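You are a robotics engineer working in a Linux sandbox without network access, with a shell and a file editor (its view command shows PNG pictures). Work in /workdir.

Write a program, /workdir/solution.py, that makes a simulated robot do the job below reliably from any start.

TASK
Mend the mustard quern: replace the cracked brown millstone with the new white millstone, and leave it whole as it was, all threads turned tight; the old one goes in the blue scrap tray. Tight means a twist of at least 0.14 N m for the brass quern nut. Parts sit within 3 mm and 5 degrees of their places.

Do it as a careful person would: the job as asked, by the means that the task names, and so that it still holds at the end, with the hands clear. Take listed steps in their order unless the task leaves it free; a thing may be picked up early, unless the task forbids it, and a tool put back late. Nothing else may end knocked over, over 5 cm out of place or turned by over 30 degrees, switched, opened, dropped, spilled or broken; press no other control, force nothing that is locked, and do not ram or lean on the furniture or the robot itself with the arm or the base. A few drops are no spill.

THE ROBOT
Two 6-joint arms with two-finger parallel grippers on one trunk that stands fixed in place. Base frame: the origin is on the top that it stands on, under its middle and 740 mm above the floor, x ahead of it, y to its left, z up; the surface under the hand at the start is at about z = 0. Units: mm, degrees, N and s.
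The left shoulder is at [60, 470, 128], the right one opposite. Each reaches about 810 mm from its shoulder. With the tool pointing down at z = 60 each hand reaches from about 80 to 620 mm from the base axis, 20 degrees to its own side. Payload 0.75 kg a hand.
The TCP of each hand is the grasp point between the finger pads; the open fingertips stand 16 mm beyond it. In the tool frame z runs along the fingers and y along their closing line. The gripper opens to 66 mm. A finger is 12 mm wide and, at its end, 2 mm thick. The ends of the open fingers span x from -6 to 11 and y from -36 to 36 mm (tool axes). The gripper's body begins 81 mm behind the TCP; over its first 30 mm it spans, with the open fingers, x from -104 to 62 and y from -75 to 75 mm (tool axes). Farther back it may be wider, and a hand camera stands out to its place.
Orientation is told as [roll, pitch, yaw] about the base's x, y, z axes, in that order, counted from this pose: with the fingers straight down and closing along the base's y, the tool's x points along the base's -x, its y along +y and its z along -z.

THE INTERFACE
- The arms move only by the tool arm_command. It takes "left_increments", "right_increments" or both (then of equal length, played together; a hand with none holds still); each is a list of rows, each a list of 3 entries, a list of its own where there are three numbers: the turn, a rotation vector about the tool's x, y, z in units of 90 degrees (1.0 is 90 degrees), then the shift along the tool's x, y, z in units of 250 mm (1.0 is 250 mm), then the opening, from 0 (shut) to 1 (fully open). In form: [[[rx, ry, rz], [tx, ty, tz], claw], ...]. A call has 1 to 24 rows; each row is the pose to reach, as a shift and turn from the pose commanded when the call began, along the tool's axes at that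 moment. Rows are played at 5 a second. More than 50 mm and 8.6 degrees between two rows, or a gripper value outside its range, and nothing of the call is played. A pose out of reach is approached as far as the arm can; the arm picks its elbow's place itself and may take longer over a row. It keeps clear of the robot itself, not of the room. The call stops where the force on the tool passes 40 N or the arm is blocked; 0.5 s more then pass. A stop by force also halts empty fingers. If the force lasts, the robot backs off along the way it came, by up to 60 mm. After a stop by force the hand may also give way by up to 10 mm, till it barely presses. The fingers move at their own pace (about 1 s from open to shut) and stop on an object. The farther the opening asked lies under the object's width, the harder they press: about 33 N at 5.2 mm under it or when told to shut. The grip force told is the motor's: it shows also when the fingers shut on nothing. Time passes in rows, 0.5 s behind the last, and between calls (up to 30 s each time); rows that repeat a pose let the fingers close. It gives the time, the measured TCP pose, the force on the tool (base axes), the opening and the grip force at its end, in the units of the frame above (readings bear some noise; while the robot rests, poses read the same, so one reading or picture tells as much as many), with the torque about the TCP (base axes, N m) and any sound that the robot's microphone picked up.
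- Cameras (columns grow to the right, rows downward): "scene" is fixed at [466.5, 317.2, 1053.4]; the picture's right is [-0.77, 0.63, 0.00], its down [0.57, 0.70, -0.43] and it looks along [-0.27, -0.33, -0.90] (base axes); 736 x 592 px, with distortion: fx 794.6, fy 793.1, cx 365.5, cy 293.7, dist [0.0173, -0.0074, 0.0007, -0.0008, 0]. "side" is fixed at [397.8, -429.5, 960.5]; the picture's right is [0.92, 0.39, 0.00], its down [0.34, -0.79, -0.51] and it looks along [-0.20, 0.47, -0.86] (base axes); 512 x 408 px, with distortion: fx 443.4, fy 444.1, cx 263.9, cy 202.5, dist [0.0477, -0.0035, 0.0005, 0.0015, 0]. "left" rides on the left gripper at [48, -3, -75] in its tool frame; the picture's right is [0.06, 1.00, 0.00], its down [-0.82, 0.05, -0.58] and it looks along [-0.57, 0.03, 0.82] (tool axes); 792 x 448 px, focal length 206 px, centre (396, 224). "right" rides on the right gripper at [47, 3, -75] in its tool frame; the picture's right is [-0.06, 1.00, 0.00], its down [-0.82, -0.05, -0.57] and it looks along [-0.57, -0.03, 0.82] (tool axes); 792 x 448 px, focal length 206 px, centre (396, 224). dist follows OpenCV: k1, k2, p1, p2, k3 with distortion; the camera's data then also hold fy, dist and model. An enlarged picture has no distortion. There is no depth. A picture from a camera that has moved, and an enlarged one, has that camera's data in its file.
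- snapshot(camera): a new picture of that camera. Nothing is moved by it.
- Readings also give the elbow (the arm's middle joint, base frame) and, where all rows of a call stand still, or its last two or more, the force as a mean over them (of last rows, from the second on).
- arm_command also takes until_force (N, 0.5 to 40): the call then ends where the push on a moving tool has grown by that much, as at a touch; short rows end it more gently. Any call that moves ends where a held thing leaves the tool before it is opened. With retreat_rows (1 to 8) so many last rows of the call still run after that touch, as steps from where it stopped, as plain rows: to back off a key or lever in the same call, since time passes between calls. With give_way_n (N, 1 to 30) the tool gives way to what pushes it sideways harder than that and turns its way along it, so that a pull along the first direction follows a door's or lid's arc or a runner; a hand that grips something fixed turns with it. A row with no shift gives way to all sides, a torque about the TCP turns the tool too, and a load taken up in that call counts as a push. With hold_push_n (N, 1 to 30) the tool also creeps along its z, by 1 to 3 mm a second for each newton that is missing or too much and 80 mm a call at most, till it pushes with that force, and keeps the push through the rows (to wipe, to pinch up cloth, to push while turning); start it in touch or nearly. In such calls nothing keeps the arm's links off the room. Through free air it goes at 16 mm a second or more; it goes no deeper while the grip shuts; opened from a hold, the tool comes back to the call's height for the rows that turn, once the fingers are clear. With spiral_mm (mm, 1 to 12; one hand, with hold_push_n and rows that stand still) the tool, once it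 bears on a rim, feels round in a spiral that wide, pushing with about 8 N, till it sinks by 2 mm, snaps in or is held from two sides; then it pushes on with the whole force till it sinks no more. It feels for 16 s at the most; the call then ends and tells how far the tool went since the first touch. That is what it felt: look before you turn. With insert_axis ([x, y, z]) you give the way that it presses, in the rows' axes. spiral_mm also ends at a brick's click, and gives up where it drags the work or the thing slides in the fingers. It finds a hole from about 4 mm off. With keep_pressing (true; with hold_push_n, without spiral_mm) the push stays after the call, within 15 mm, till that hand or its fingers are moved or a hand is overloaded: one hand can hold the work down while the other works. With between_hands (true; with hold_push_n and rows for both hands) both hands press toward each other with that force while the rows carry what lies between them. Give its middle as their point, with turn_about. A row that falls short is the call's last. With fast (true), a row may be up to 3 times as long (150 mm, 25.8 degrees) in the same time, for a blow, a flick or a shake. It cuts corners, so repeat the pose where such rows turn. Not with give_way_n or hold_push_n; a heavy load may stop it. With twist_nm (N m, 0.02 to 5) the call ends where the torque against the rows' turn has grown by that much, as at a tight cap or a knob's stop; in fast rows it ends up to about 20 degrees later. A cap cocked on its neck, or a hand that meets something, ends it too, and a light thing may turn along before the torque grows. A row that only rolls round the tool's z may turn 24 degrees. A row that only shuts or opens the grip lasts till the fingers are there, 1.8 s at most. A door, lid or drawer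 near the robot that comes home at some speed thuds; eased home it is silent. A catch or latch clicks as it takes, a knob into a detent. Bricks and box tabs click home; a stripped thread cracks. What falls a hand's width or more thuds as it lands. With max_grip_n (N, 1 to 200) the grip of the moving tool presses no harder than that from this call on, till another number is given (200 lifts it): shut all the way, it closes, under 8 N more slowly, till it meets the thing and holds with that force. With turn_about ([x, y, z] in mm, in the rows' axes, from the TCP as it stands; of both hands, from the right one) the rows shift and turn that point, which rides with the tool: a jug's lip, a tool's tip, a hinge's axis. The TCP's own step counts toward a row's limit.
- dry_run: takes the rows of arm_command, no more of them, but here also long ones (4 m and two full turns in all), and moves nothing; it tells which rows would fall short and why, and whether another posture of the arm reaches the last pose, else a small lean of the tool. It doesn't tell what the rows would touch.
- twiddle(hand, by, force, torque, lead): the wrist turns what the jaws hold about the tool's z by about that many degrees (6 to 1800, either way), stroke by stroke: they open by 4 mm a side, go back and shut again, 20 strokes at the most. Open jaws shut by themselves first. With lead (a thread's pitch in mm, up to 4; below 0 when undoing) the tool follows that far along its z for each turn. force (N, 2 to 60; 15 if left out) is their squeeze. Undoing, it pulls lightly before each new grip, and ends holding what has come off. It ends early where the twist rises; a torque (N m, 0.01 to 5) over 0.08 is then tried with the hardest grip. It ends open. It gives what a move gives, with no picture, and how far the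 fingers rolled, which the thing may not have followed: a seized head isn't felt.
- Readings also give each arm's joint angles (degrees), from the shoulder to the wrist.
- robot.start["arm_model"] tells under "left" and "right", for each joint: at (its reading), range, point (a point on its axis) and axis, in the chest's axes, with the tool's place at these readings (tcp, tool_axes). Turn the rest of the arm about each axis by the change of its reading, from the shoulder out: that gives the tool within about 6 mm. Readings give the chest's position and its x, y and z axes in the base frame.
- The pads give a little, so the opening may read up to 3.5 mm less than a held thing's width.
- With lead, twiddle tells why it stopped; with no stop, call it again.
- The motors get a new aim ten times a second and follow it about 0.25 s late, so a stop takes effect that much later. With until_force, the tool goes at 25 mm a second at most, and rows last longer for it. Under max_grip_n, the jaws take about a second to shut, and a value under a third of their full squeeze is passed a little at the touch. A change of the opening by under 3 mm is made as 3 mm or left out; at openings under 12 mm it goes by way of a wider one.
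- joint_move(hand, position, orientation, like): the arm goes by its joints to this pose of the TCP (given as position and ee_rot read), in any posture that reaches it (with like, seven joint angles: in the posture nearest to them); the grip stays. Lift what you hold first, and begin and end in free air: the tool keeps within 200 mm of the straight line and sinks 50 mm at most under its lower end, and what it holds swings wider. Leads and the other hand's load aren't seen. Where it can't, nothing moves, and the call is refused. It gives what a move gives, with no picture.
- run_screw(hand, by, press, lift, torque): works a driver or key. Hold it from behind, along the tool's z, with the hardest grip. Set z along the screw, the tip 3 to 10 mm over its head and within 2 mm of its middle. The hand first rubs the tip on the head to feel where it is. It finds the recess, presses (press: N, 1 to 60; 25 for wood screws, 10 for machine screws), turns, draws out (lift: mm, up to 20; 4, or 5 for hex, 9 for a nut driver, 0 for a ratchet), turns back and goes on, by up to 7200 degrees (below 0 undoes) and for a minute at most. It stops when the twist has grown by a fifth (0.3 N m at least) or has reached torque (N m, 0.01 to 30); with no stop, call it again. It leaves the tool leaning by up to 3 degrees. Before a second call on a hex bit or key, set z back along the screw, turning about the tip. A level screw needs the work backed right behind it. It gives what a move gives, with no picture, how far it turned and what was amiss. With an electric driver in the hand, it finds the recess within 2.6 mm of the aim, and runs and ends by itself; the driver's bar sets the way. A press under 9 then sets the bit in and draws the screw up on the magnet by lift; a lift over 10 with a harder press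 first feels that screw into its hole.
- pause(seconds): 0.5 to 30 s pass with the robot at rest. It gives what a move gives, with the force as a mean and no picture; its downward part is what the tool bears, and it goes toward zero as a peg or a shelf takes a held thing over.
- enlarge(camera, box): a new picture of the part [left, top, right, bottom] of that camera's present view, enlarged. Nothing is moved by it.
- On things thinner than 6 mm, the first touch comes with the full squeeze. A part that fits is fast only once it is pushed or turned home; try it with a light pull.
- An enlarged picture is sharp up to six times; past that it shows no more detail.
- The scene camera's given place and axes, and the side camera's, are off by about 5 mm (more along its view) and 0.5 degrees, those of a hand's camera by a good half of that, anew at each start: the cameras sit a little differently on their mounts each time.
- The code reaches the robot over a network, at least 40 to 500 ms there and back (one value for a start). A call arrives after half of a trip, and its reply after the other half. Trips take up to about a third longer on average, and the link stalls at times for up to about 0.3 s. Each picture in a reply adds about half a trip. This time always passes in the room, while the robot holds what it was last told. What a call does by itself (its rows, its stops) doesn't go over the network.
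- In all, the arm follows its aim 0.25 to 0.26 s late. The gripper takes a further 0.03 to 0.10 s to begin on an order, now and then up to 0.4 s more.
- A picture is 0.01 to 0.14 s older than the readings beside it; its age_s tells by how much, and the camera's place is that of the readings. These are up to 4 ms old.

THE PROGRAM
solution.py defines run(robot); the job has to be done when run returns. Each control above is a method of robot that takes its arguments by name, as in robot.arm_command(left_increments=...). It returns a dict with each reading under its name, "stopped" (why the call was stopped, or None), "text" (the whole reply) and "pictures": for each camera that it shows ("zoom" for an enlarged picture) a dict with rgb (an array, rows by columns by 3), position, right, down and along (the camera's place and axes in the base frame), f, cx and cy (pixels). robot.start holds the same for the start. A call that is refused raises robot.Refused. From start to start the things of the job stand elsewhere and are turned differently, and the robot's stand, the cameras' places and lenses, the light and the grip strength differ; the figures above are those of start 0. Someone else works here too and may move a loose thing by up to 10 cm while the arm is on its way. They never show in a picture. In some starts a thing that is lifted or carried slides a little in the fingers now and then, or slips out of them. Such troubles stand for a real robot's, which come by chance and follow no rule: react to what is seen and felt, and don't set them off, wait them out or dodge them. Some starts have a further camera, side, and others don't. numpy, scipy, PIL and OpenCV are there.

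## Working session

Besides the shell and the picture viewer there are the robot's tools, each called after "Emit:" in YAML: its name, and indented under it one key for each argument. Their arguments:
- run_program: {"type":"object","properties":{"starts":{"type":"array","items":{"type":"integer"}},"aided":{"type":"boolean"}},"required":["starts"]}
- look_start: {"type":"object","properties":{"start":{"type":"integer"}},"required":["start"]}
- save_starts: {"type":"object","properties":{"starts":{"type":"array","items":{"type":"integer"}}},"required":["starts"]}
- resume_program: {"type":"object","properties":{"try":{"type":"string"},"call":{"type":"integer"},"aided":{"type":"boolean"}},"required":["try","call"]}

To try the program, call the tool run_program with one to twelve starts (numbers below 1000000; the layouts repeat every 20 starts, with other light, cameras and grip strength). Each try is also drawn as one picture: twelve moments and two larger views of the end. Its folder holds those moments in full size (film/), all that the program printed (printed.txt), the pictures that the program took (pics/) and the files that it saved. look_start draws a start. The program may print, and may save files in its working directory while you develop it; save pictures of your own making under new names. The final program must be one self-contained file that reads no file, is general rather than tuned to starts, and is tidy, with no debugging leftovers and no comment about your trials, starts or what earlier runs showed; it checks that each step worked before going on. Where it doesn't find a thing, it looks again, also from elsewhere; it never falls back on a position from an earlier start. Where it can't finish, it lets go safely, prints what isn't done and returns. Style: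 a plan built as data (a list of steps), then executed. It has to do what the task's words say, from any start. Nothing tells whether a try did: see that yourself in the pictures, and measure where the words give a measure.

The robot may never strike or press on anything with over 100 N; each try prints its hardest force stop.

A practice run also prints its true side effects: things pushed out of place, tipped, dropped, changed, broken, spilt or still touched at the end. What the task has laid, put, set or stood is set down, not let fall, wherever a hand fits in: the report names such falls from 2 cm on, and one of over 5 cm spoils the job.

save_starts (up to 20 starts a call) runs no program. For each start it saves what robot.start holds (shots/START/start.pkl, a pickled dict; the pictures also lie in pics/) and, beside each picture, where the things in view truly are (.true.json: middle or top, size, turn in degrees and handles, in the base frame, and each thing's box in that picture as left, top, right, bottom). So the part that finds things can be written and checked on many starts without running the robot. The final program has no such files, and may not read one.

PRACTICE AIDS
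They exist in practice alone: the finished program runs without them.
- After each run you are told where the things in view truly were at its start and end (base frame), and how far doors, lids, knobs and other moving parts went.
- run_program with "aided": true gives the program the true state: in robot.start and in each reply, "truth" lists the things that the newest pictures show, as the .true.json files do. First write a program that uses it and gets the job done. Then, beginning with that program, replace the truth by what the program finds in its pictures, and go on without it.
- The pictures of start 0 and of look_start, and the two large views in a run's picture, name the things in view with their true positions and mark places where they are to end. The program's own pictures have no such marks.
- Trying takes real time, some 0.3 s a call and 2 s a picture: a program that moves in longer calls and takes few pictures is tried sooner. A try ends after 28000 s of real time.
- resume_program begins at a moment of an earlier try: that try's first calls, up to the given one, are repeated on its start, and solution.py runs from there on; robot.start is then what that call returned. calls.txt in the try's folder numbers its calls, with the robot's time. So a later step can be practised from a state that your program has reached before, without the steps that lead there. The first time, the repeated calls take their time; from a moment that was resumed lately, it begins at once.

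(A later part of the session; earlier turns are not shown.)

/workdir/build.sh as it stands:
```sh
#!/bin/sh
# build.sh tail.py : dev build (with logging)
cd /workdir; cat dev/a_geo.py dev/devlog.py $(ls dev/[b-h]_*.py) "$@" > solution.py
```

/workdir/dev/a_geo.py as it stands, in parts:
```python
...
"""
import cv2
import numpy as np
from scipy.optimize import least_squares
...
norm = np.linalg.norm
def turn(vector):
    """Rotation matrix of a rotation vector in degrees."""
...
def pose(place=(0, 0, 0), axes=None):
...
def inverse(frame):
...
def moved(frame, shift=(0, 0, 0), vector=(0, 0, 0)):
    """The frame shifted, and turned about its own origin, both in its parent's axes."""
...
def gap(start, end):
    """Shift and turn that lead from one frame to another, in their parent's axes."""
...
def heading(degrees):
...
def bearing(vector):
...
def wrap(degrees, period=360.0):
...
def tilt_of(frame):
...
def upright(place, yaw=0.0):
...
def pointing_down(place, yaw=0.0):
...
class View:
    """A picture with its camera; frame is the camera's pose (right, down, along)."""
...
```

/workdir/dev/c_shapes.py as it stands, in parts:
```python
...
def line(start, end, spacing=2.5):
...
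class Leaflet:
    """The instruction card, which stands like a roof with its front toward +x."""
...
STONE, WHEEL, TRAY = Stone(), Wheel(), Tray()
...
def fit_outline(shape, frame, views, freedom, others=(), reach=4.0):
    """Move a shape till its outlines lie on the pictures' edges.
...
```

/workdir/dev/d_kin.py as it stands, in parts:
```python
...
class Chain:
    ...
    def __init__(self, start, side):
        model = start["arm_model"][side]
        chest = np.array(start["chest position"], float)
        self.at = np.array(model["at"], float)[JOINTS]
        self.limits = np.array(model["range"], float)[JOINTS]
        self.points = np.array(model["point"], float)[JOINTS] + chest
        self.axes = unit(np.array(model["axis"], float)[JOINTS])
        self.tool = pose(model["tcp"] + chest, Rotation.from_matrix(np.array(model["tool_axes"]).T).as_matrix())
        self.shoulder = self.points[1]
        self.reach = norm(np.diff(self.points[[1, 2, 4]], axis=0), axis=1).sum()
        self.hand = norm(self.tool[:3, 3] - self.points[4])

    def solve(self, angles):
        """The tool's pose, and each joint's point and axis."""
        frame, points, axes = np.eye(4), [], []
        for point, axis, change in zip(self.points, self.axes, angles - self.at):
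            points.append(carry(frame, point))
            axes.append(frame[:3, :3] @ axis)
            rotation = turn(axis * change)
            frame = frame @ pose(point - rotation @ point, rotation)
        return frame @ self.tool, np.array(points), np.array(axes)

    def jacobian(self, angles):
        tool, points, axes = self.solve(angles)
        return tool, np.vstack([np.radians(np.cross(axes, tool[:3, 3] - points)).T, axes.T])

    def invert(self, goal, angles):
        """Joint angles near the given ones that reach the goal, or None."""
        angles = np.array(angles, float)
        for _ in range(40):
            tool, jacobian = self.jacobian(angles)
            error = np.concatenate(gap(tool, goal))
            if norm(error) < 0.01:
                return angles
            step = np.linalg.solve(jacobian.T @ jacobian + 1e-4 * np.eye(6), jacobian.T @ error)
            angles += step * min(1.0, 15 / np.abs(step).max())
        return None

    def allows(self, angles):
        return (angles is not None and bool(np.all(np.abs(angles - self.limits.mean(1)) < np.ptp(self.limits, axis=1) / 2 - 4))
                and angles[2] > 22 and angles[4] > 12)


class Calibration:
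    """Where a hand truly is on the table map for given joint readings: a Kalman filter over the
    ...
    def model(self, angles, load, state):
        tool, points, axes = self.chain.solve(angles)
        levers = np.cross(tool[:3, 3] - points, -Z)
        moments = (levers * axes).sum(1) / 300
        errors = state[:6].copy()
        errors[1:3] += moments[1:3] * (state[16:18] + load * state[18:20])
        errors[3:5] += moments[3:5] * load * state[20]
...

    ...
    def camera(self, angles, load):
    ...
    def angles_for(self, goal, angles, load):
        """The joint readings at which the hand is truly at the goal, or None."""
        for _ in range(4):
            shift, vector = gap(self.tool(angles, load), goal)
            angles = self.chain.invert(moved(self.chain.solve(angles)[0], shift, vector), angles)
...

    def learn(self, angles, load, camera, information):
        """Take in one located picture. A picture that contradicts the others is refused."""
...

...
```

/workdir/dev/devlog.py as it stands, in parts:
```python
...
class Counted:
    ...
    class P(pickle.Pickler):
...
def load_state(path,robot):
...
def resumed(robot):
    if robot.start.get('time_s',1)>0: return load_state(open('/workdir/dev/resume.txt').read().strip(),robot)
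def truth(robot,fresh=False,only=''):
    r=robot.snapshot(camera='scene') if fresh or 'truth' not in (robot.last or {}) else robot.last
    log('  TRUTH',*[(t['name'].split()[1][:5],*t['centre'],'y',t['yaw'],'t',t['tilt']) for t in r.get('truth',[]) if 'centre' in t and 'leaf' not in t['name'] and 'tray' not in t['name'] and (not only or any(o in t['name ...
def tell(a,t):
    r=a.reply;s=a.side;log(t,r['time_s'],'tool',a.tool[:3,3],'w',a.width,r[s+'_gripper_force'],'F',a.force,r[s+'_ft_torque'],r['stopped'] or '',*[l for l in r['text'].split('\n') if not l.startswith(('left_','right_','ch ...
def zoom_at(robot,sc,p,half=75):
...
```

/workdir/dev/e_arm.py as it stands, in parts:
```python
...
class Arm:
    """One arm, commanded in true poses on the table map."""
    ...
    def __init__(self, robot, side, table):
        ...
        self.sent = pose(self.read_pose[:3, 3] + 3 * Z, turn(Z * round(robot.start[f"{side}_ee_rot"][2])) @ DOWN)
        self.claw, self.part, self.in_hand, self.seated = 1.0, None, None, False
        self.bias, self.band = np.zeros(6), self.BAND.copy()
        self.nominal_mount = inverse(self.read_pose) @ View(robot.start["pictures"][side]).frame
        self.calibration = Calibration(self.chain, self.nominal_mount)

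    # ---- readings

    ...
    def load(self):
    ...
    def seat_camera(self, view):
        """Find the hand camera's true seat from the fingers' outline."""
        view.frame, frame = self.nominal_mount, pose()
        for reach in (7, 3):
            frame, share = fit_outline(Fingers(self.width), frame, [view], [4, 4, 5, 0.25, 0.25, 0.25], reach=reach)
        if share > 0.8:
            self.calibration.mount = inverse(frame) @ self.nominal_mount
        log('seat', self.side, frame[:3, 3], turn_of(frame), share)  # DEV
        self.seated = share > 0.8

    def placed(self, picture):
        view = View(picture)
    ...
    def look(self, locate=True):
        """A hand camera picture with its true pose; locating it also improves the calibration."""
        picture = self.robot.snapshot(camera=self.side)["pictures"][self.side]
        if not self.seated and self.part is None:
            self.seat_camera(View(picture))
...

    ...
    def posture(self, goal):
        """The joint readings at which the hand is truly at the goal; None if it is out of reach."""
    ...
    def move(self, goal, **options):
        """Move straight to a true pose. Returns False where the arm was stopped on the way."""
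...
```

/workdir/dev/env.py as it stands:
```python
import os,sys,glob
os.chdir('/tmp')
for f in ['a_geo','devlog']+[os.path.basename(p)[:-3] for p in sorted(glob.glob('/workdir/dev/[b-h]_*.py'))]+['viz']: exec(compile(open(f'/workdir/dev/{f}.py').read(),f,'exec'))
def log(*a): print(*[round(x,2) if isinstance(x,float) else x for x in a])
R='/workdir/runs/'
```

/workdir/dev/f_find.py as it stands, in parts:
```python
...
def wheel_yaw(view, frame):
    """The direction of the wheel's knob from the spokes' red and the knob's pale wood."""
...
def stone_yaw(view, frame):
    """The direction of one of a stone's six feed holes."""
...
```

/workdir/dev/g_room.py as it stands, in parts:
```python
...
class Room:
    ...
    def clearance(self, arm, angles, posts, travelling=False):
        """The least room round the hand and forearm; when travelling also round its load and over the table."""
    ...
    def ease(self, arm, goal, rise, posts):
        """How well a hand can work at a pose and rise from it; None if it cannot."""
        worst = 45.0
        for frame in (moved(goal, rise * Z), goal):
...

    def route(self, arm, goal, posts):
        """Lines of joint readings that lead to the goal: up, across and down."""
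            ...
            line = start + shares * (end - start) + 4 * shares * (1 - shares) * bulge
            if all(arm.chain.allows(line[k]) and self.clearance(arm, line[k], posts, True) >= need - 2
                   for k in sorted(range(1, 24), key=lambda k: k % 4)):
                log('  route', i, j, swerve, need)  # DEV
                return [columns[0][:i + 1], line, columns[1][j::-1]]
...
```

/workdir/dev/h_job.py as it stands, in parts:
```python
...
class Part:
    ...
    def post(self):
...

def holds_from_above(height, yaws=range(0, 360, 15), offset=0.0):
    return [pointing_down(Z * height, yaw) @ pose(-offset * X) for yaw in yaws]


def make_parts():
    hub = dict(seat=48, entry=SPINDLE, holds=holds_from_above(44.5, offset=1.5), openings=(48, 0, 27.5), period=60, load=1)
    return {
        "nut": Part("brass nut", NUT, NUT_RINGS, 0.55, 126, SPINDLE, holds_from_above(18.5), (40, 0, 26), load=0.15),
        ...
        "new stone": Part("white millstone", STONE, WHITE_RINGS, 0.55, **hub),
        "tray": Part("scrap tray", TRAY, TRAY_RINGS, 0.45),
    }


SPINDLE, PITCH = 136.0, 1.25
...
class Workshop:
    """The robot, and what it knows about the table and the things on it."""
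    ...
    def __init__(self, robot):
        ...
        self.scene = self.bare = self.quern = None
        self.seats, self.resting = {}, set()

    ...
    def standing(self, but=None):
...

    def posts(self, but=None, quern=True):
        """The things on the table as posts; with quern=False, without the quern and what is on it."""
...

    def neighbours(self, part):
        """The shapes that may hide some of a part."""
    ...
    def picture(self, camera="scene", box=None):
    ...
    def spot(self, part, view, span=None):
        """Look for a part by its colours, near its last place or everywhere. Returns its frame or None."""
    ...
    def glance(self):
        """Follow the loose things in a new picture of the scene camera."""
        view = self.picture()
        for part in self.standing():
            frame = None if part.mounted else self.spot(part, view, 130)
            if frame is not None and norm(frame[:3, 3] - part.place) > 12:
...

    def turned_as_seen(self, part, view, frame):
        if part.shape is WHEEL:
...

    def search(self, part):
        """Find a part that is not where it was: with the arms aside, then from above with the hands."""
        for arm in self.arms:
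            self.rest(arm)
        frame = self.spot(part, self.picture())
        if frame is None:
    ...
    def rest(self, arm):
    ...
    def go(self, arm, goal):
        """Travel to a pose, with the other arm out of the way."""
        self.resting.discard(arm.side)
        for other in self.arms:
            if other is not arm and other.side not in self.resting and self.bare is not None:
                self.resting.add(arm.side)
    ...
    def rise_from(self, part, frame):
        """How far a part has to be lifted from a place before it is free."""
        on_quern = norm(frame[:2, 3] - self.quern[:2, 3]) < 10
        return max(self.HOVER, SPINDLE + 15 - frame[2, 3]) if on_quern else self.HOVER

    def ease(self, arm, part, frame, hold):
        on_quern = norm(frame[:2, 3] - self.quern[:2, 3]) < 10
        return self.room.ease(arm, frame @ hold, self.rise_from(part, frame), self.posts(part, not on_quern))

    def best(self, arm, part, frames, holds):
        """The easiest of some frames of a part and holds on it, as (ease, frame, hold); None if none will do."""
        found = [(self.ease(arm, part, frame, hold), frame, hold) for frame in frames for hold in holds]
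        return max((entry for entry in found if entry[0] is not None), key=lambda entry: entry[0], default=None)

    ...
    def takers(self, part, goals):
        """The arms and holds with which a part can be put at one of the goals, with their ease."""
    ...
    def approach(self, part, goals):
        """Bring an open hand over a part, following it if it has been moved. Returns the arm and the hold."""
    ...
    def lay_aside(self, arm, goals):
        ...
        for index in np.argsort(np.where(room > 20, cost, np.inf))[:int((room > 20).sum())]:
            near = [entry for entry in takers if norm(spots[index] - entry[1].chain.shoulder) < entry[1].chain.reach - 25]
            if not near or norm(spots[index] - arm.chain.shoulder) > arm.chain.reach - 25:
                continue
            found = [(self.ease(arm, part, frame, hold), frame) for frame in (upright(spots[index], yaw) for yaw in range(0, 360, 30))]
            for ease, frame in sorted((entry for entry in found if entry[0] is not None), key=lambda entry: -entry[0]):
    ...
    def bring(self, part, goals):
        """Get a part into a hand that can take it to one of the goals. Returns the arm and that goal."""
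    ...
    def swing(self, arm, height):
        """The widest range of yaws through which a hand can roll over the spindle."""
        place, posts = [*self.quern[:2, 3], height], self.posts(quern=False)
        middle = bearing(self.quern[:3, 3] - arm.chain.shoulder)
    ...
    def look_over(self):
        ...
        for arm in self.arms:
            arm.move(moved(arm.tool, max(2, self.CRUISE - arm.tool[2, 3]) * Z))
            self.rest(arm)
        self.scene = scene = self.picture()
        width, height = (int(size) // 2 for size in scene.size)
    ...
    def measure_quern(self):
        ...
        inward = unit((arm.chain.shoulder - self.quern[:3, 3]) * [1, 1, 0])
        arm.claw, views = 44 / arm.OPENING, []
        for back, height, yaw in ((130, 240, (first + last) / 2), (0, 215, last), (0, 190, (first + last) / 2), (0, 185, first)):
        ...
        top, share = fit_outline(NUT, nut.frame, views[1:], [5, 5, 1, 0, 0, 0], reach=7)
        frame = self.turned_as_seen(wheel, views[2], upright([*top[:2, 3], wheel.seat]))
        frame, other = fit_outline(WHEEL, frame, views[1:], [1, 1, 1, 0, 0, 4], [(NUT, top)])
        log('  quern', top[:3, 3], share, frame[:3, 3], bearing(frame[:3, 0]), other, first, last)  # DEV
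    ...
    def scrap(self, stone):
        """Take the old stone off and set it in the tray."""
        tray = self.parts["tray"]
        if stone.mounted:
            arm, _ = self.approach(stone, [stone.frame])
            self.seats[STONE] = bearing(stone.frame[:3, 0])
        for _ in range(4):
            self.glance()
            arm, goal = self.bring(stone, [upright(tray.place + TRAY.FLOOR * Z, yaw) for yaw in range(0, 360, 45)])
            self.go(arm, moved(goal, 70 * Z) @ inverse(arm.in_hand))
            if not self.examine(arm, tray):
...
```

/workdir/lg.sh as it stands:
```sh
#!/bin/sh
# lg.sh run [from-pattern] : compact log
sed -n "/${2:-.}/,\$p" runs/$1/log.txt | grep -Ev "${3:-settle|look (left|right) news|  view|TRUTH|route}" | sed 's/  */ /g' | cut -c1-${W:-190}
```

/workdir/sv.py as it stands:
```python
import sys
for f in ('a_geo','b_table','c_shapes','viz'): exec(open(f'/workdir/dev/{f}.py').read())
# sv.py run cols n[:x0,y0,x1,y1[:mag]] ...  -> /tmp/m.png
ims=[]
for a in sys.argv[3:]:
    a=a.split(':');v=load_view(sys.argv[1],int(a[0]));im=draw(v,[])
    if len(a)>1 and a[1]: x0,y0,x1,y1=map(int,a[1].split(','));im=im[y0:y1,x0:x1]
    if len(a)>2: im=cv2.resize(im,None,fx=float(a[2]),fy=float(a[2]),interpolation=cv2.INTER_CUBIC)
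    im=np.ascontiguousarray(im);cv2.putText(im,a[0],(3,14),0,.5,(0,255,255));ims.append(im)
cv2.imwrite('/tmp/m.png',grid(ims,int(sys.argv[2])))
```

```bash
cd /workdir; python3 - <<'E'
p='/workdir/dev/e_arm.py';s=open(p).read()
s=s.replace('[4, 4, 5, 0.25, 0.25, 0.25]','[4, 4, 5, 0, 0, 0]')
s=s.replace('''        if share > 0.8:
            self.calibration.mount = inverse(frame) @ self.nominal_mount
''','''        if share > self.seated:
            self.calibration.mount, self.seated = inverse(frame) @ self.nominal_mount, share
''').replace('''        self.seated = share > 0.8

''','''
''').replace('None, None, False\n','None, None, 0.7\n')
s=s.replace('if not self.seated and self.part is None:','if self.seated < 0.95 and self.width > self.OPENING - 1:')
s=s.replace('''        self.calibration = Calibration(self.chain, self.nominal_mount)
''','''        self.calibration = Calibration(self.chain, self.nominal_mount)
        self.seat_camera(View(robot.start["pictures"][side]))
''').replace("from the fingers' outline","from the outline of the wide open fingers")
open(p,'w').write(s)
p='/workdir/dev/h_job.py';s=open(p).read()
a=s.index('    def turned_as_seen');b=s.index('    def search')
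s=s[:a]+'''    def wheel_turn(self, arm, view, place, known):
        """The direction of the wheel's knob; if a finger hides the knob, the hand turns to look again."""
        angles, knobs = wheel_yaw(view, upright(place))
        log('  knob', angles, knobs)  # DEV
        if known is not None:
            knobs = knobs + 0.35 * (np.abs(wrap(angles - known)) < 8)
        if knobs.max() < 0.55:
            arm.move(moved(arm.tool, vector=55 * Z * np.sign(arm.angles[5] or 1)))
            angles, knobs = wheel_yaw(arm.look(), upright(place))
        return angles[np.argmax(knobs)]

    def examine(self, arm, part):
        """Measure a standing part with the hand camera. Returns whether it was seen."""
        view = arm.look()
        frame = part.frame if part.mounted else self.spot(part, view, 130)
        if frame is None:
            return False
        place, yaw = frame[:3, 3], bearing((frame if part.shape is TRAY else part.frame)[:3, 0])
        if part.shape is WHEEL:
            yaw = self.wheel_turn(arm, view, place, yaw if norm(place - part.place) < 6 else None)
        elif part.shape is STONE:
            yaw += wrap(stone_yaw(view, upright(place)) - yaw, 60)
        frame, share = fit_outline(part.shape, upright(place, yaw), [view], [5, 5, 0.5, 0, 0, 5 if part.period else 0],
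                                   self.neighbours(part), 6)
        log('  examine', part.name, frame[:3, 3], bearing(frame[:3, 0]), share)  # DEV
        if share > 0.6:
            part.frame = frame
        return share > 0.6

'''+s[b:]
s=s.replace('TRAY_RINGS, 0.45)','TRAY_RINGS, 0.45, period=180)')
s=s.replace('''        frame = self.turned_as_seen(wheel, views[2], upright([*top[:2, 3], wheel.seat]))
''','''        place = [*top[:2, 3], wheel.seat]
        frame = upright(place, self.wheel_turn(arm, views[-1], place, None))
''').replace("arm.claw, views = 44 / arm.OPENING, []","views = []")
open(p,'w').write(s)
E
cat > /tmp/t.py <<'E'
exec(open('/workdir/dev/env.py').read())
o=[]
log=lambda *a:o.append(a)
class Rb: pass
for s in range(20):
    r=Rb();r.start=pickle.load(open(f'/workdir/shots/{s}/start.pkl','rb'))
    for h in ('left','right'): Arm(r,h,None)
print(np.array([x[-1] for x in o]));P=np.array([x[2] for x in o]);print(P.mean(0),P.std(0),np.abs(P).max(0))
E
python3 /tmp/t.py; ./build.sh dev/z_plan.py
```

```text
[0.97 1.   0.96 0.96 1.   0.96 1.   0.92 0.89 0.87 1.   1.   1.   1.   0.98 0.96 0.96 1.   0.89 0.95 0.99 0.99 0.86 0.91 1.   0.97 1.   1.   0.95 0.89 0.99 0.97 0.96 0.87 0.96 1.   0.92 0.95 1.
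 0.97]
[-0.11 -0.15 -0.38] [2.15 1.54 2.46] [5.65 3.35 6.73]
```

Emit:
run_program:
  starts: [0]
  aided: true

```text
start 0: the program ran to its end; ended at 253 s after 124 calls; force stops 0; side effects: quern old is still touched; picture: runs/013_start0/film.png
truly, at the start (base frame, mm): new white millstone middle [147.0, -279.0, 21.0], turned 156.0 degrees; yellow stone cover middle [182.0, -70.0, 73.0], turned 90.0 degrees; red hand wheel middle [182.0, -69.0, 122.0], turned 90.0 degrees; brass quern nut middle [182.0, -70.0, 133.0], turned 90.0 degrees; quern scrap top [233.0, 105.0, 4.0], turned 60.0 degrees
truly, at the end (base frame, mm): new white millstone middle [147.0, -279.0, 21.0], turned 156.0 degrees; yellow stone cover middle [340.0, -317.0, 38.0], turned 60.0 degrees; red hand wheel middle [400.0, -37.0, 32.0], turned 119.0 degrees; brass quern nut middle [359.0, -159.0, 7.0], turned 33.0 degrees; cracked brown millstone middle [182.0, -69.0, 166.0], turned 95.0 degrees; quern scrap top [233.0, 105.0, 4.0], turned 60.0 degrees; blue scrap tray middle [233.0, 105.0, 15.0], turned 60.0 degrees; quern leaflet middle [-166.0, 38.0, 133.0], turned 89.0 degrees
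put the cracked millstone in the scrap tray: there is no free spot for the cracked millstone
put the cracked millstone in the scrap tray: there is no free spot for the cracked millstone
```

```bash
cd /workdir; ./lg.sh 013_start0 "take the hand wheel" | head -50; grep -A1 -E "gripped|letting" runs/013_start0/log.txt | grep TRUTH | tail -5 | sed "s/[(),']//g;s/\.0//g" | cut -c1-200
```

```text
##### take the hand wheel off
 knob [ 90. 210. 330.] [0.29 0.03 0.29]
 examine hand wheel [191.78 -72.56 89.39] 90.51 0.79
 reach hand wheel [191.85 -72.61 89.88] 0.77
 reach hand wheel [191.65 -72.08 89.87] 0.85
gripped 171.2 tool [191.37 -72.5 124.1 ] w 27.8 32.9 F [ 0.1 1.2 -0.2] [-0.06, 0.01, -0.03] 
 in hand hand wheel [-1.3 -0.37 34.28] [-0.06 0.18 -0. ] 0.85
 spot brass nut [ 370.31 -154.63 0. ] 0.62
 spot white millstone [ 158. -282. 0.] 0.72
 spot scrap tray [240. 102. 0.] 0.97
 spot chosen [410. -40. 0.] 56.63 44.34
 in hand hand wheel [-1.61 -0.84 34.81] [-0.3 -0.83 0. ] 0.87
letting go 183.2 tool [409.04 -40.68 35.3 ] w 27.8 33.4 F [-1.5 -1. -2.1] [-0.03, 0.0, 0.0] 
 spot hand wheel [410.15 -39.54 0. ] 0.87
 knob [118.5 238.5 358.5] [0.29 0.03 0.29]
 examine hand wheel [409.38 -39.28 -0.5 ] 119.69 0.84
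== STATE 5 call 91
##### take the cover off
 examine cover [191.4 -72.84 34.91] -0.0 0.99
 reach cover [191.52 -72.89 34.78] 0.99
 reach cover [191.59 -72.41 34.85] 0.97
gripped 205.0 tool [192.63 -71.11 106.96] w 24.2 0.1 F [-0.4 0.9 0.2] [0.3, -0.02, -0.03] 
 in hand cover [ 2.78 -0.48 72.29] [-0.71 0.14 0. ] 0.99
 spot brass nut [ 370.31 -154.63 0. ] 0.61
 spot hand wheel [409.38 -39.28 0. ] 0.71
 spot white millstone [ 158. -284. 0.] 0.68
 spot scrap tray [240. 102. 0.] 0.97
 spot chosen [ 350. -320. 0.] 91.22 44.79
 in hand cover [ 2.84 -0.4 72.41] [ 0.18 -0.23 0. ] 0.99
letting go 222.4 tool [ 352.59 -317.31 72.81] w 24.2 0.1 F [1.6 1. 4. ] [-0.31, 0.09, -0.09] 
 spot cover [ 349.38 -316.14 0. ] 0.89
 examine cover [ 350.51 -319.04 0.34] -30.0 0.96
== STATE 6 call 109
##### put the cracked millstone in the scrap tray
 examine cracked millstone [191.25 -72.99 47.14] 30.23 0.97
 spot brass nut [ 368.31 -152.63 0. ] 0.59
 spot hand wheel [409.38 -39.28 0. ] 0.71
 spot cover [ 352.51 -305.04 0. ] 0.77
 spot white millstone [ 158. -282. 0.] 0.99
 spot scrap tray [240. 102. 0.] 0.97
 examine cracked millstone [191.28 -73.08 46.91] 29.88 1.0
 reach cracked millstone [191.18 -73. 47.11] 0.98
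 reach cracked millstone [190.97 -73.04 47.43] 0.98
gripped 246.0 tool [191.51 -71.55 91.59] w 26.4 33.4 F [-0.9 -3. 0.8] [0.14, -0.15, -0.06] 
 in hand cracked millstone [-0.35 -0.32 44.29] [-0.31 0.28 0. ] 0.98
 spot brass nut [ 368.31 -152.63 0. ] 0.59
 spot hand wheel [409.38 -39.28 0. ] 0.71
 spot cover [ 352.51 -305.04 0. ] 0.77
 spot white millstone [ 158. -284. 0.] 0.91
 spot scrap tray [240. 102. 0.] 0.97
  TRUTH white 147 -279 21 y 156 t 0 stone 182 -70 73 y 90 t 0 hand 183 -69 122 y 91 t 0 quern 359 -159 7 y 33 t 0 brown 182 -70 69 y 90 t 0
  TRUTH white 147 -279 21 y 156 t 0 stone 182 -70 73 y 90 t 0 hand 401 -37 33 y 120 t 1 quern 359 -159 7 y 33 t 0 brown 182 -70 69 y 90 t 0
  TRUTH white 147 -279 21 y 156 t 0 stone 182 -71 73 y 90 t 0 hand 400 -37 32 y 119 t 0 quern 359 -159 7 y 33 t 0 brown 182 -70 69 y 90 t 0
  TRUTH white 147 -279 21 y 156 t 0 stone 340 -317 38 y 60 t 0 hand 400 -37 32 y 119 t 0 quern 359 -159 7 y 33 t 0 brown 182 -70 69 y 90 t 0
  TRUTH white 147 -279 21 y 156 t 0 stone 340 -317 38 y 60 t 0 hand 400 -37 32 y 119 t 0 quern 359 -159 7 y 33 t 0 brown 182 -70 69 y 90 t 0
```

```bash
cd /workdir; python3 - <<'E'
p='/workdir/dev/d_kin.py';s=open(p).read()
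a=s.index('    def invert');b=s.index('    def allows')
s=s[:a]+'''    def invert(self, goal, angles, model=None):
        """Joint angles near the given ones that reach the goal, or None; model may correct the tool's pose."""
        angles = np.array(angles, float)
        for _ in range(25):
            tool, jacobian = self.jacobian(angles)
            error = np.concatenate(gap(model(angles) if model else tool, goal))
            if norm(error) < 0.02:
                return angles
            step = np.linalg.solve(jacobian.T @ jacobian + 1e-4 * np.eye(6), jacobian.T @ error)
            angles += step * min(1.0, 25 / np.abs(step).max())
        return None

'''+s[b:]
a=s.index('        for _ in range(4):\n            shift, vector = gap(self.tool');b=s.index('    def learn')
s=s[:a]+'''        return self.chain.invert(goal, angles, lambda trial: self.tool(trial, load))

'''+s[b:]
a=s.index('        frame, points, axes = np.eye(4), [], []');b=s.index('    def jacobian')
s=s[:a]+'''        changes = np.radians(angles - self.at)[:, None, None]
        steps = np.eye(4) + np.sin(changes) * self.twists + (1 - np.cos(changes)) * self.twists @ self.twists
        frames = np.array(list(accumulate(steps, np.matmul)))
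        points = (frames[:, :3, :3] @ self.points[..., None])[..., 0] + frames[:, :3, 3]
        return frames[-1] @ self.tool, points, (frames[:, :3, :3] @ self.axes[..., None])[..., 0]

'''+s[b:]
s=s.replace('''        self.shoulder = self.points[1]
''','''        self.twists = np.zeros((6, 4, 4))
        self.twists[:, :3, :3] = np.cross(np.eye(3), self.axes[:, None])
        self.twists[:, :3, 3] = np.cross(self.points, self.axes)
        self.shoulder = self.points[1]
''')
a=s.index('        tool, points, axes = self.chain.solve(angles)\n        levers');b=s.index('        errors = state[:6].copy()')
s=s[:a]+'''        tool, points, axes = self.chain.solve(angles)
        levers = tool[:3, 3] - points
        moments = (levers[:, 0] * axes[:, 1] - levers[:, 1] * axes[:, 0]) / 300
'''+s[b:]
open(p,'w').write(s)
p='/workdir/dev/a_geo.py';s=open(p).read()
s=s.replace('import cv2\n','from itertools import accumulate\n\nimport cv2\n')
open(p,'w').write(s)
p='/workdir/dev/g_room.py';s=open(p).read()
a=s.index('        worst = 45.0');b=s.index('    def route')
s=s[:a]+'''        worst, strain = 45.0, 0.0
        for frame in (moved(goal, rise * Z), goal):
            angles = arm.posture(frame)
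            if angles is None or abs(angles[5]) > 160:
                return None
            worst = min(worst, self.clearance(arm, angles, posts))
            strain = max(strain, 0.1 * abs(angles[5]) + 0.7 * max(0, 48 - angles[2]) + 0.5 * max(0, 30 - angles[4]))
        return worst - strain - 0.5 * (180 - tilt_of(goal)) if worst > 6 else None

'''+s[b:]
open(p,'w').write(s)
p='/workdir/dev/h_job.py';s=open(p).read()
s=s.replace('''def holds_from_above(height, yaws=range(0, 360, 15), offset=0.0):
    return [pointing_down(Z * height, yaw) @ pose(-offset * X) for yaw in yaws]
''','''def holds_from_above(height, yaws=range(0, 360, 15), offset=0.0, lean=0.0):
    """Tool poses round a part's axis, which passes the offset along the tool's x; a lean adds to the reach."""
    return [pointing_down(Z * height, yaw) @ pose(axes=turn(-lean * Y)) @ pose(-offset * X) for yaw in yaws]
''')
s=s.replace('''    hub = dict(seat=48, entry=SPINDLE, holds=holds_from_above(44.5, offset=1.5), openings=(48, 0, 27.5), period=60, load=1)
''','''    hub = dict(seat=48, entry=SPINDLE, openings=(48, 0, 27), period=60, load=1,
               holds=holds_from_above(44.5, offset=2.5) + holds_from_above(46.5, offset=-0.5, lean=22))
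''')
s=s.replace('''            near = [entry for entry in takers if norm(spots[index] - entry[1].chain.shoulder) < entry[1].chain.reach - 25]
            if not near or norm(spots[index] - arm.chain.shoulder) > arm.chain.reach - 25:
                continue
''','''            near = [entry for entry in takers if norm(spots[index] - entry[1].chain.shoulder) < entry[1].chain.reach + 60]
            if not near or norm(spots[index] - arm.chain.shoulder) > arm.chain.reach + 60:
                continue
''')
s=s.replace('''            arm, _ = self.approach(stone, [stone.frame])
            self.seats[STONE] = bearing(stone.frame[:3, 0])
''','''            self.approach(stone, places())
            self.seats[STONE] = bearing(stone.frame[:3, 0])
''').replace('''            arm, goal = self.bring(stone, [upright(tray.place + TRAY.FLOOR * Z, yaw) for yaw in range(0, 360, 45)])
''','''            arm, goal = self.bring(stone, places())
''').replace('''        tray = self.parts["tray"]
        if stone.mounted:''','''        tray = self.parts["tray"]

        def places():
            return [upright([*tray.place[:2], TRAY.FLOOR], yaw) for yaw in range(0, 360, 30)]

        if stone.mounted:''')
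s=s.replace('''        found = [(self.ease(arm, part, frame, hold), frame, hold) for frame in frames for hold in holds]
''','''        found = [(self.ease(arm, part, frame, hold), frame, hold) for frame in frames for hold in holds]
''')
s=s.replace('''        return self.room.ease(arm, frame @ hold, self.rise_from(part, frame), self.posts(part, not on_quern))
''','''        key = (arm.side, part.name, arm.reply["time_s"], *np.round(frame @ hold, 2).ravel())
        if key not in self.eases:
            self.eases[key] = self.room.ease(arm, frame @ hold, self.rise_from(part, frame), self.posts(part, not on_quern))
        return self.eases[key]
''').replace('''self.seats, self.resting = {}, set()''','''self.seats, self.resting, self.eases = {}, set(), {}''').replace('''arm.reply["time_s"], *np.round''','''*np.round''')
s=s.replace('''        self.resting.discard(arm.side)
        for other''','''        self.resting.discard(arm.side)
        self.eases.clear()
        for other''').replace('''        view = self.picture()
        for part in self.standing():''','''        view = self.picture()
        self.eases.clear()
        for part in self.standing():''')
open(p,'w').write(s)
E
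cat > /tmp/t.py <<'E'
exec(open('/workdir/dev/env.py').read())
class Rb: pass
r=Rb();r.start=pickle.load(open(f'/workdir/shots/0/start.pkl','rb'));a=Arm(r,'right',None)
print(a.chain.solve(a.angles)[0][:3,3],a.chain.solve(a.angles+10)[0][:3,3])
for lean in (0,22,30):
  for z in (46,96,196,220):
    o=[]
    for d in (450,500,540,560,580,600,620,640,660):
        an=a.posture(pointing_down(a.chain.shoulder*[1,1,0]+heading(70)*d+z*Z,70)@pose(axes=turn(-lean*Y)))
        o.append('%d:%s'%(d,'-' if an is None else '%d/%d'%(an[2],an[4])))
    print(lean,z,*o)
t=time.time();[a.posture(pointing_down([200,-100,100],i)) for i in range(100)];print(time.time()-t)
E
python3 /tmp/t.py; ./build.sh dev/z_plan.py
```

```text
seat right [ 0.67  0.67 -0.6 ] [ 0.  0. -0.] 1.0
[ 321.3 -267.1  291.4] [ 228.59 -236.07  206.66]
0 46 450:90/64 500:75/70 540:59/77 560:49/82 580:35/89 600:- 620:- 640:- 660:-
0 96 450:86/72 500:70/78 540:53/86 560:41/91 580:- 600:- 620:- 640:- 660:-
0 196 450:71/90 500:52/97 540:22/110 560:- 580:- 600:- 620:- 640:- 660:-
0 220 450:66/94 500:45/102 540:- 560:- 580:- 600:- 620:- 640:- 660:-
22 46 450:111/32 500:98/37 540:87/41 560:81/44 580:74/47 600:67/50 620:58/54 640:48/59 660:33/66
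22 96 450:107/41 500:94/45 540:83/49 560:76/52 580:69/55 600:62/58 620:52/62 640:40/68 660:-
22 196 450:94/59 500:81/63 540:69/67 560:61/69 580:53/73 600:42/77 620:25/85 640:- 660:-
22 220 450:90/64 500:77/67 540:64/71 560:56/74 580:47/78 600:34/84 620:- 640:- 660:-
30 46 450:117/20 500:105/24 540:95/29 560:89/31 580:83/34 600:77/37 620:69/40 640:61/44 660:52/48
30 96 450:114/29 500:102/33 540:91/37 560:86/39 580:79/41 600:73/44 620:65/47 640:56/51 660:46/56
30 196 450:102/48 500:90/51 540:79/54 560:73/56 580:66/58 600:58/61 620:48/65 640:36/71 660:-
30 220 450:98/53 500:86/55 540:75/58 560:68/60 580:61/63 600:52/66 620:42/71 640:24/79 660:-
0.055350303649902344
```

```bash
cd /workdir; sed -i 's/holds_from_above(46.5, offset=-0.5, lean=22)/holds_from_above(46.5, offset=-0.7, lean=25)/' dev/h_job.py
python3 - <<'E'
p='/workdir/dev/devlog.py';s=open(p).read()
s=s.replace('''    if robot.start.get('time_s',1)>0: return load_state(open('/workdir/dev/resume.txt').read().strip(),robot)
''','''    if robot.start.get('time_s',1)>0:
        st=load_state(open('/workdir/dev/resume.txt').read().strip(),robot)
        for k,p in make_parts().items():
            o=st[0].parts[k];o.__dict__={**o.__dict__,**{a:b for a,b in p.__dict__.items() if a not in ('frame','foot','mounted') or a not in o.__dict__}}
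        return st
''')
s=s.replace("""log('  TRUTH',*[(t['name'].split()[1][:5],*t['centre'],'y',t['yaw'],'t',t['tilt']) for""","""log('  TRUTH',*['%s %d,%d,%d y%d t%d |'%({'new':'NEW','yel':'COV','red':'WHL','bra':'NUT','cra':'OLD'}.get(t['name'][:3],t['name']),*t['centre'],t['yaw'],t['tilt']) for""")
open(p,'w').write(s)
E
./build.sh dev/z_plan.py
```

```text
(no output)
```

Emit:
run_program:
  starts: [0,1]
  aided: true

```text
start 0: the program ran to its end; ended at 245 s after 124 calls; force stops 0; side effects: quern old is still touched; picture: runs/014_start0/film.png
truly, at the start (base frame, mm): new white millstone middle [147.0, -279.0, 21.0], turned 156.0 degrees; yellow stone cover middle [182.0, -70.0, 73.0], turned 90.0 degrees; red hand wheel middle [182.0, -69.0, 122.0], turned 90.0 degrees; brass quern nut middle [182.0, -70.0, 133.0], turned 90.0 degrees; quern scrap top [233.0, 105.0, 4.0], turned 60.0 degrees
truly, at the end (base frame, mm): new white millstone middle [147.0, -279.0, 21.0], turned 156.0 degrees; yellow stone cover middle [340.0, -318.0, 38.0], turned 60.0 degrees; red hand wheel middle [441.0, -17.0, 32.0], turned 119.0 degrees; brass quern nut middle [359.0, -159.0, 7.0], turned 35.0 degrees; cracked brown millstone middle [182.0, -69.0, 165.0], turned 91.0 degrees; quern scrap top [233.0, 105.0, 4.0], turned 60.0 degrees; blue scrap tray middle [233.0, 105.0, 15.0], turned 60.0 degrees; quern leaflet middle [-166.0, 38.0, 133.0], turned 89.0 degrees
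put the cracked millstone in the scrap tray: there is no free spot for the cracked millstone
put the cracked millstone in the scrap tray: there is no free spot for the cracked millstone

start 1: the program ran to its end; ended at 0 s after 0 calls; force stops 0; side effects: none; picture: runs/014_start1/film.png
truly, at the start (base frame, mm): new white millstone middle [349.0, 152.0, 21.0], turned -33.0 degrees; yellow stone cover middle [268.0, -80.0, 73.0], turned -90.0 degrees; red hand wheel middle [268.0, -81.0, 122.0], turned -90.0 degrees; brass quern nut middle [268.0, -80.0, 133.0], turned -90.0 degrees; cracked brown millstone middle [268.0, -80.0, 69.0], turned -90.0 degrees; quern scrap top [312.0, -268.0, 4.0], turned -67.0 degrees; blue scrap tray middle [312.0, -268.0, 15.0], turned -67.0 degrees; quern leaflet middle [579.0, -53.0, 133.0], turned -99.0 degrees
truly, at the end (base frame, mm): new white millstone middle [349.0, 152.0, 21.0], turned -33.0 degrees; yellow stone cover middle [268.0, -80.0, 73.0], turned -90.0 degrees; red hand wheel middle [268.0, -81.0, 122.0], turned -90.0 degrees; brass quern nut middle [268.0, -80.0, 133.0], turned -90.0 degrees; cracked brown millstone middle [268.0, -80.0, 69.0], turned -90.0 degrees; quern scrap top [312.0, -268.0, 4.0], turned -67.0 degrees; blue scrap tray middle [312.0, -268.0, 15.0], turned -67.0 degrees; quern leaflet middle [579.0, -53.0, 133.0], turned -99.0 degrees
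look over the table: the left arm cannot reach [280.  69. 320.]
look over the table: the left arm cannot reach [280.  69. 320.]
```

```bash
cd /workdir; cat > /tmp/t.py <<'E'
exec(open('/workdir/dev/env.py').read())
shop,n=load_state(R+'014_start0/state_6.pkl',None)
st=shop.parts['old stone'];tr=shop.parts['tray'];print(tr.place,len(st.holds))
goals=[upright([*tr.place[:2],4],y) for y in range(0,360,30)]
t=time.time();T=shop.takers(st,goals);print(len(T),time.time()-t,[(round(e),a.side,round(tilt_of(h))) for e,a,h in T][::4])
a=shop.arms[1]
for h in st.holds[24::2]:
    G=goals[0]@h;an=a.posture(moved(G,50*Z));an2=a.posture(G)
    print(an,an2,None if an2 is None else shop.room.clearance(a,an2,shop.posts(st)))
E
python3 /tmp/t.py
```

```text
[240. 104.   0.] 48
0 0.20195341110229492 []
None [ 81.47  55.9   36.26 -20.91  80.48  83.13] 1.0503094156644224
[ 79.72  40.87  54.95 -16.55  64.61  54.62] [ 79.72  43.06  60.74 -17.83  57.16  57.72] 1.0436653632007236
[75.78 34.72 65.99 -4.61 51.12 19.25] [75.78 37.53 70.94 -5.53 43.45 20.74] 1.0537340545231366
[ 70.93  34.8   65.89  12.93  51.31 -22.39] [ 70.93  37.61  70.84  13.96  43.66 -24.06] 1.0534638245957169
[ 67.03  41.11  54.64  24.62  65.04 -57.45] [ 67.03  43.28  60.43  25.92  57.64 -60.66] 1.050587194505546
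None [ 65.33  56.38  35.48  28.79  81.14 -85.69] 1.041263820112846
None None None
None None None
None None None
None None None
None None None
None None None
```

```bash
cd /workdir; python3 - <<'E'
p='/workdir/dev/h_job.py';s=open(p).read()
a=s.index('    def posts(');b=s.index('    def neighbours')
s=s[:a]+'''    def posts(self, work=None):
        """The things on the table as posts, but for those that stand at the place where a hand is to work."""
        posts = [part.post for part in self.standing()]
        if self.quern is not None:
            posts += [(*self.quern[:2, 3], radius, top) for radius, top in ((82, 35), (105, 28), (51, 48), (5, SPINDLE))]
        return [post for post in posts if work is None or norm(work[:2, 3] - post[:2]) > post[2]]

'''+s[b:]
s=s.replace('''        on_quern = norm(frame[:2, 3] - self.quern[:2, 3]) < 10
        key =''','''        key =''').replace('self.posts(part, not on_quern)','self.posts(frame)').replace('self.posts(quern=False)','self.posts(self.quern)')
s=s.replace('''            arm.move(moved(arm.tool, max(2, self.CRUISE - arm.tool[2, 3]) * Z))
            self.rest(arm)
''','''            self.rest(arm)
''')
s=s.replace('''        posts = [part.post for part in self.standing()]
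        if self.quern is not None:
''','''        if self.bare is None:
            return [(0, 0, 2000, Leaflet.HEIGHT)]
        posts = [part.post for part in self.standing()]
        if self.quern is not None:
''').replace('''        """The things on the table as posts, but for those that stand at the place where a hand is to work."""''','''        """The things on the table as posts, but for those at the place where a hand is to work.

        Till the table has been seen, anything may stand anywhere.
        """''')
open(p,'w').write(s)
p='/workdir/dev/g_room.py';s=open(p).read()
s=s.replace('''            if all(arm.chain.allows(line[k]) and self''','''            if all((not any(swerve) or arm.chain.allows(line[k])) and self''')
s=s.replace(''' and self.clearance(arm, line[k], posts, True) >= need - 2
''','''
                   and self.clearance(arm, line[k], posts, True) >= need - 2
''')
open(p,'w').write(s)
E
cat > /tmp/t.py <<'E'
exec(open('/workdir/dev/env.py').read())
class Rb: pass
o=[];log=lambda *a:o.append(a)
for s in range(20):
    r=Rb();r.start=pickle.load(open(f'/workdir/shots/{s}/start.pkl','rb'));w=Workshop(r);x=[]
    for a in w.arms:
        t=time.time();L=w.room.route(a,pointing_down([330,a.sign*440,320]),w.posts());x+=[np.round(a.tool[:3,3]),o[-1][1:4],round(min(a.chain.solve(q)[0][2,3] for q in L[1])),round(time.time()-t,1)]
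    print(s,*x)
E
python3 /tmp/t.py; ./build.sh dev/z_plan.py; grep STATE runs/014_start0/log.txt | tail -1;  echo /workdir/runs/014_start0/state_6.pkl > dev/resume.txt
```

```text
0 [397. 470. 284.] (1, 0, (0, 0, 0)) 299 0.0 [ 321. -267.  291.] (1, 0, (0, 0, 0)) 306 0.0
1 [280.  69. 290.] (1, 0, (0, 0, 0)) 305 0.0 [ 293. -197.  291.] (1, 0, (0, 0, 0)) 306 0.0
2 [329. 258. 291.] (1, 0, (0, 0, 0)) 306 0.0 [285. -49. 290.] (0, 0, (0, 0, 0)) 290 0.0
3 [313. 165. 291.] (1, 0, (0, 0, 0)) 306 0.0 [279. -76. 290.] (1, 0, (0, 0, 0)) 305 0.0
4 [397. 471. 286.] (1, 0, (0, 0, 0)) 301 0.0 [ 305. -286.  292.] (1, 0, (0, 0, 0)) 307 0.0
5 [276.  84. 290.] (1, 0, (0, 0, 0)) 305 0.0 [ 301. -185.  291.] (1, 0, (0, 0, 0)) 306 0.0
6 [300. 186. 291.] (1, 0, (0, 0, 0)) 306 0.0 [ 301. -470.  325.] (0, 0, (0, 0, 0)) 320 0.0
7 [296. 193. 291.] (1, 0, (0, 0, 0)) 306 0.0 [ 301. -470.  325.] (0, 0, (0, 0, 0)) 320 0.0
8 [316. 157. 290.] (1, 0, (0, 0, 0)) 305 0.0 [272. -98. 291.] (1, 0, (0, 0, 0)) 306 0.0
9 [272.  97. 290.] (1, 0, (0, 0, 0)) 305 0.0 [ 304. -179.  290.] (1, 0, (0, 0, 0)) 305 0.0
10 [265. 115. 290.] (1, 0, (0, 0, 0)) 305 0.0 [ 267. -111.  290.] (1, 0, (0, 0, 0)) 305 0.0
11 [397. 471. 285.] (1, 0, (0, 0, 0)) 300 0.0 [ 296. -194.  291.] (1, 0, (0, 0, 0)) 306 0.0
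12 [306. 177. 317.] (0, 0, (0, 0, 0)) 317 0.0 [ 271. -100.  290.] (1, 0, (0, 0, 0)) 305 0.0
13 [310. 281. 292.] (1, 0, (0, 0, 0)) 307 0.0 [285. -49. 290.] (0, 0, (0, 0, 0)) 290 0.0
14 [397. 470. 286.] (1, 0, (0, 0, 0)) 301 0.0 [ 332. -342.  292.] (1, 0, (0, 0, 0)) 307 0.0
15 [397. 470. 286.] (1, 0, (0, 0, 0)) 301 0.0 [ 287. -206.  291.] (1, 0, (0, 0, 0)) 306 0.0
16 [277.  80. 290.] (1, 0, (0, 0, 0)) 305 0.0 [ 304. -180.  291.] (1, 0, (0, 0, 0)) 306 0.0
17 [397. 471. 286.] (1, 0, (0, 0, 0)) 301 0.0 [ 286. -208.  291.] (1, 0, (0, 0, 0)) 306 0.0
18 [301. 470. 325.] (0, 0, (0, 0, 0)) 320 0.0 [ 290. -202.  324.] (0, 0, (0, 0, 0)) 320 0.0
19 [271. 100. 290.] (1, 0, (0, 0, 0)) 305 0.0 [274. -89. 290.] (1, 0, (0, 0, 0)) 305 0.0
== STATE 6 call 109
```

Emit:
resume_program:
  try: "014_start0"
  call: 109
  aided: true

```text
start 0: the program ran to its end; ended at 391 s after 66 calls; force stops 0; side effects: quern old is still touched; picture: runs/015_start0/film.png
truly, at the start (base frame, mm): new white millstone middle [147.0, -279.0, 21.0], turned 156.0 degrees; yellow stone cover middle [182.0, -70.0, 73.0], turned 90.0 degrees; red hand wheel middle [182.0, -69.0, 122.0], turned 90.0 degrees; brass quern nut middle [182.0, -70.0, 133.0], turned 90.0 degrees; quern scrap top [233.0, 105.0, 4.0], turned 60.0 degrees
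truly, at the end (base frame, mm): new white millstone middle [147.0, -279.0, 21.0], turned 156.0 degrees; yellow stone cover middle [340.0, -318.0, 38.0], turned 60.0 degrees; red hand wheel middle [441.0, -17.0, 32.0], turned 119.0 degrees; brass quern nut middle [359.0, -159.0, 7.0], turned 35.0 degrees; cracked brown millstone middle [309.0, -437.0, 296.0], turned 24.0 degrees; quern scrap top [233.0, 105.0, 4.0], turned 60.0 degrees
put the cracked millstone in the scrap tray: the tray does not stay where it is
put the cracked millstone in the scrap tray: the tray does not stay where it is
```

```bash
cd /workdir; ./lg.sh $(ls runs | tail -1) . "settle|look (left|right) news|  view|route|  spot [^c]|spot cover" | head -90
```

```text
##### put the cracked millstone in the scrap tray
 examine cracked millstone [191.18 -72.64 47.22] 30.25 0.96
 examine cracked millstone [191.32 -72.63 46.99] 30.32 0.96
 reach cracked millstone [191.33 -72.53 47.15] 0.96
 reach cracked millstone [191.1 -72.41 47.11] 0.95
gripped 238.3 tool [191.23 -72.95 93.87] w 26.6 32.5 F [-0.2 -1.5 -0.9] [0.18, -0.02, 0.09] 
 TRUTH NEW 147,-279,21 y156 t0 | COV 340,-318,38 y60 t0 | WHL 441,-17,32 y119 t0 | NUT 359,-159,7 y35 t0 | OLD 182,-70,69 y90 t0 |
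 in hand cracked millstone [17.78 -0.29 43.4 ] [ 0.06 -0.54 -0. ] 0.96
!!! TROUBLE the tray does not stay where it is
!!! TROUBLE the tray does not stay where it is
```

```bash
cd /workdir; grep -E "spot scrap|view" runs/015_start0/log.txt | tr '\n' ';' | cut -c1-900; python3 sv.py runs/015_start0 2 5 6
```

```text
  view 1;  spot scrap tray [240. 104.   0.] 0.97;  view 2;  view 3;  view 4;  view 5;  view 6;  spot scrap tray [256. 128.   0.] 0.25;  spot scrap tray [240. 104.   0.] 0.97;  spot scrap tray [240. 104.   0.] 0.97;  view 7;  spot scrap tray [254. 124.   0.] 0.25;  spot scrap tray [240. 104.   0.] 0.97;  spot scrap tray [240. 104.   0.] 0.97;  view 8;  spot scrap tray [254. 126.   0.] 0.24;  spot scrap tray [240. 104.   0.] 0.97;  spot scrap tray [240. 104.   0.] 0.97;  view 9;  spot scrap tray [256. 128.   0.] 0.24;  spot scrap tray [240. 104.   0.] 0.97;  spot scrap tray [240. 104.   0.] 0.97;  view 10;  spot scrap tray [254. 126.   0.] 0.24;  spot scrap tray [240. 104.   0.] 0.97;  spot scrap tray [240. 104.   0.] 0.97;  view 11;  spot scrap tray [256. 128.   0.] 0.24;  spot scrap tray [240. 104.   0.] 0.97;  spot scrap tray [240. 104.   0.] 0.97;  view 12;  spot scrap tray [254. 126. 
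```

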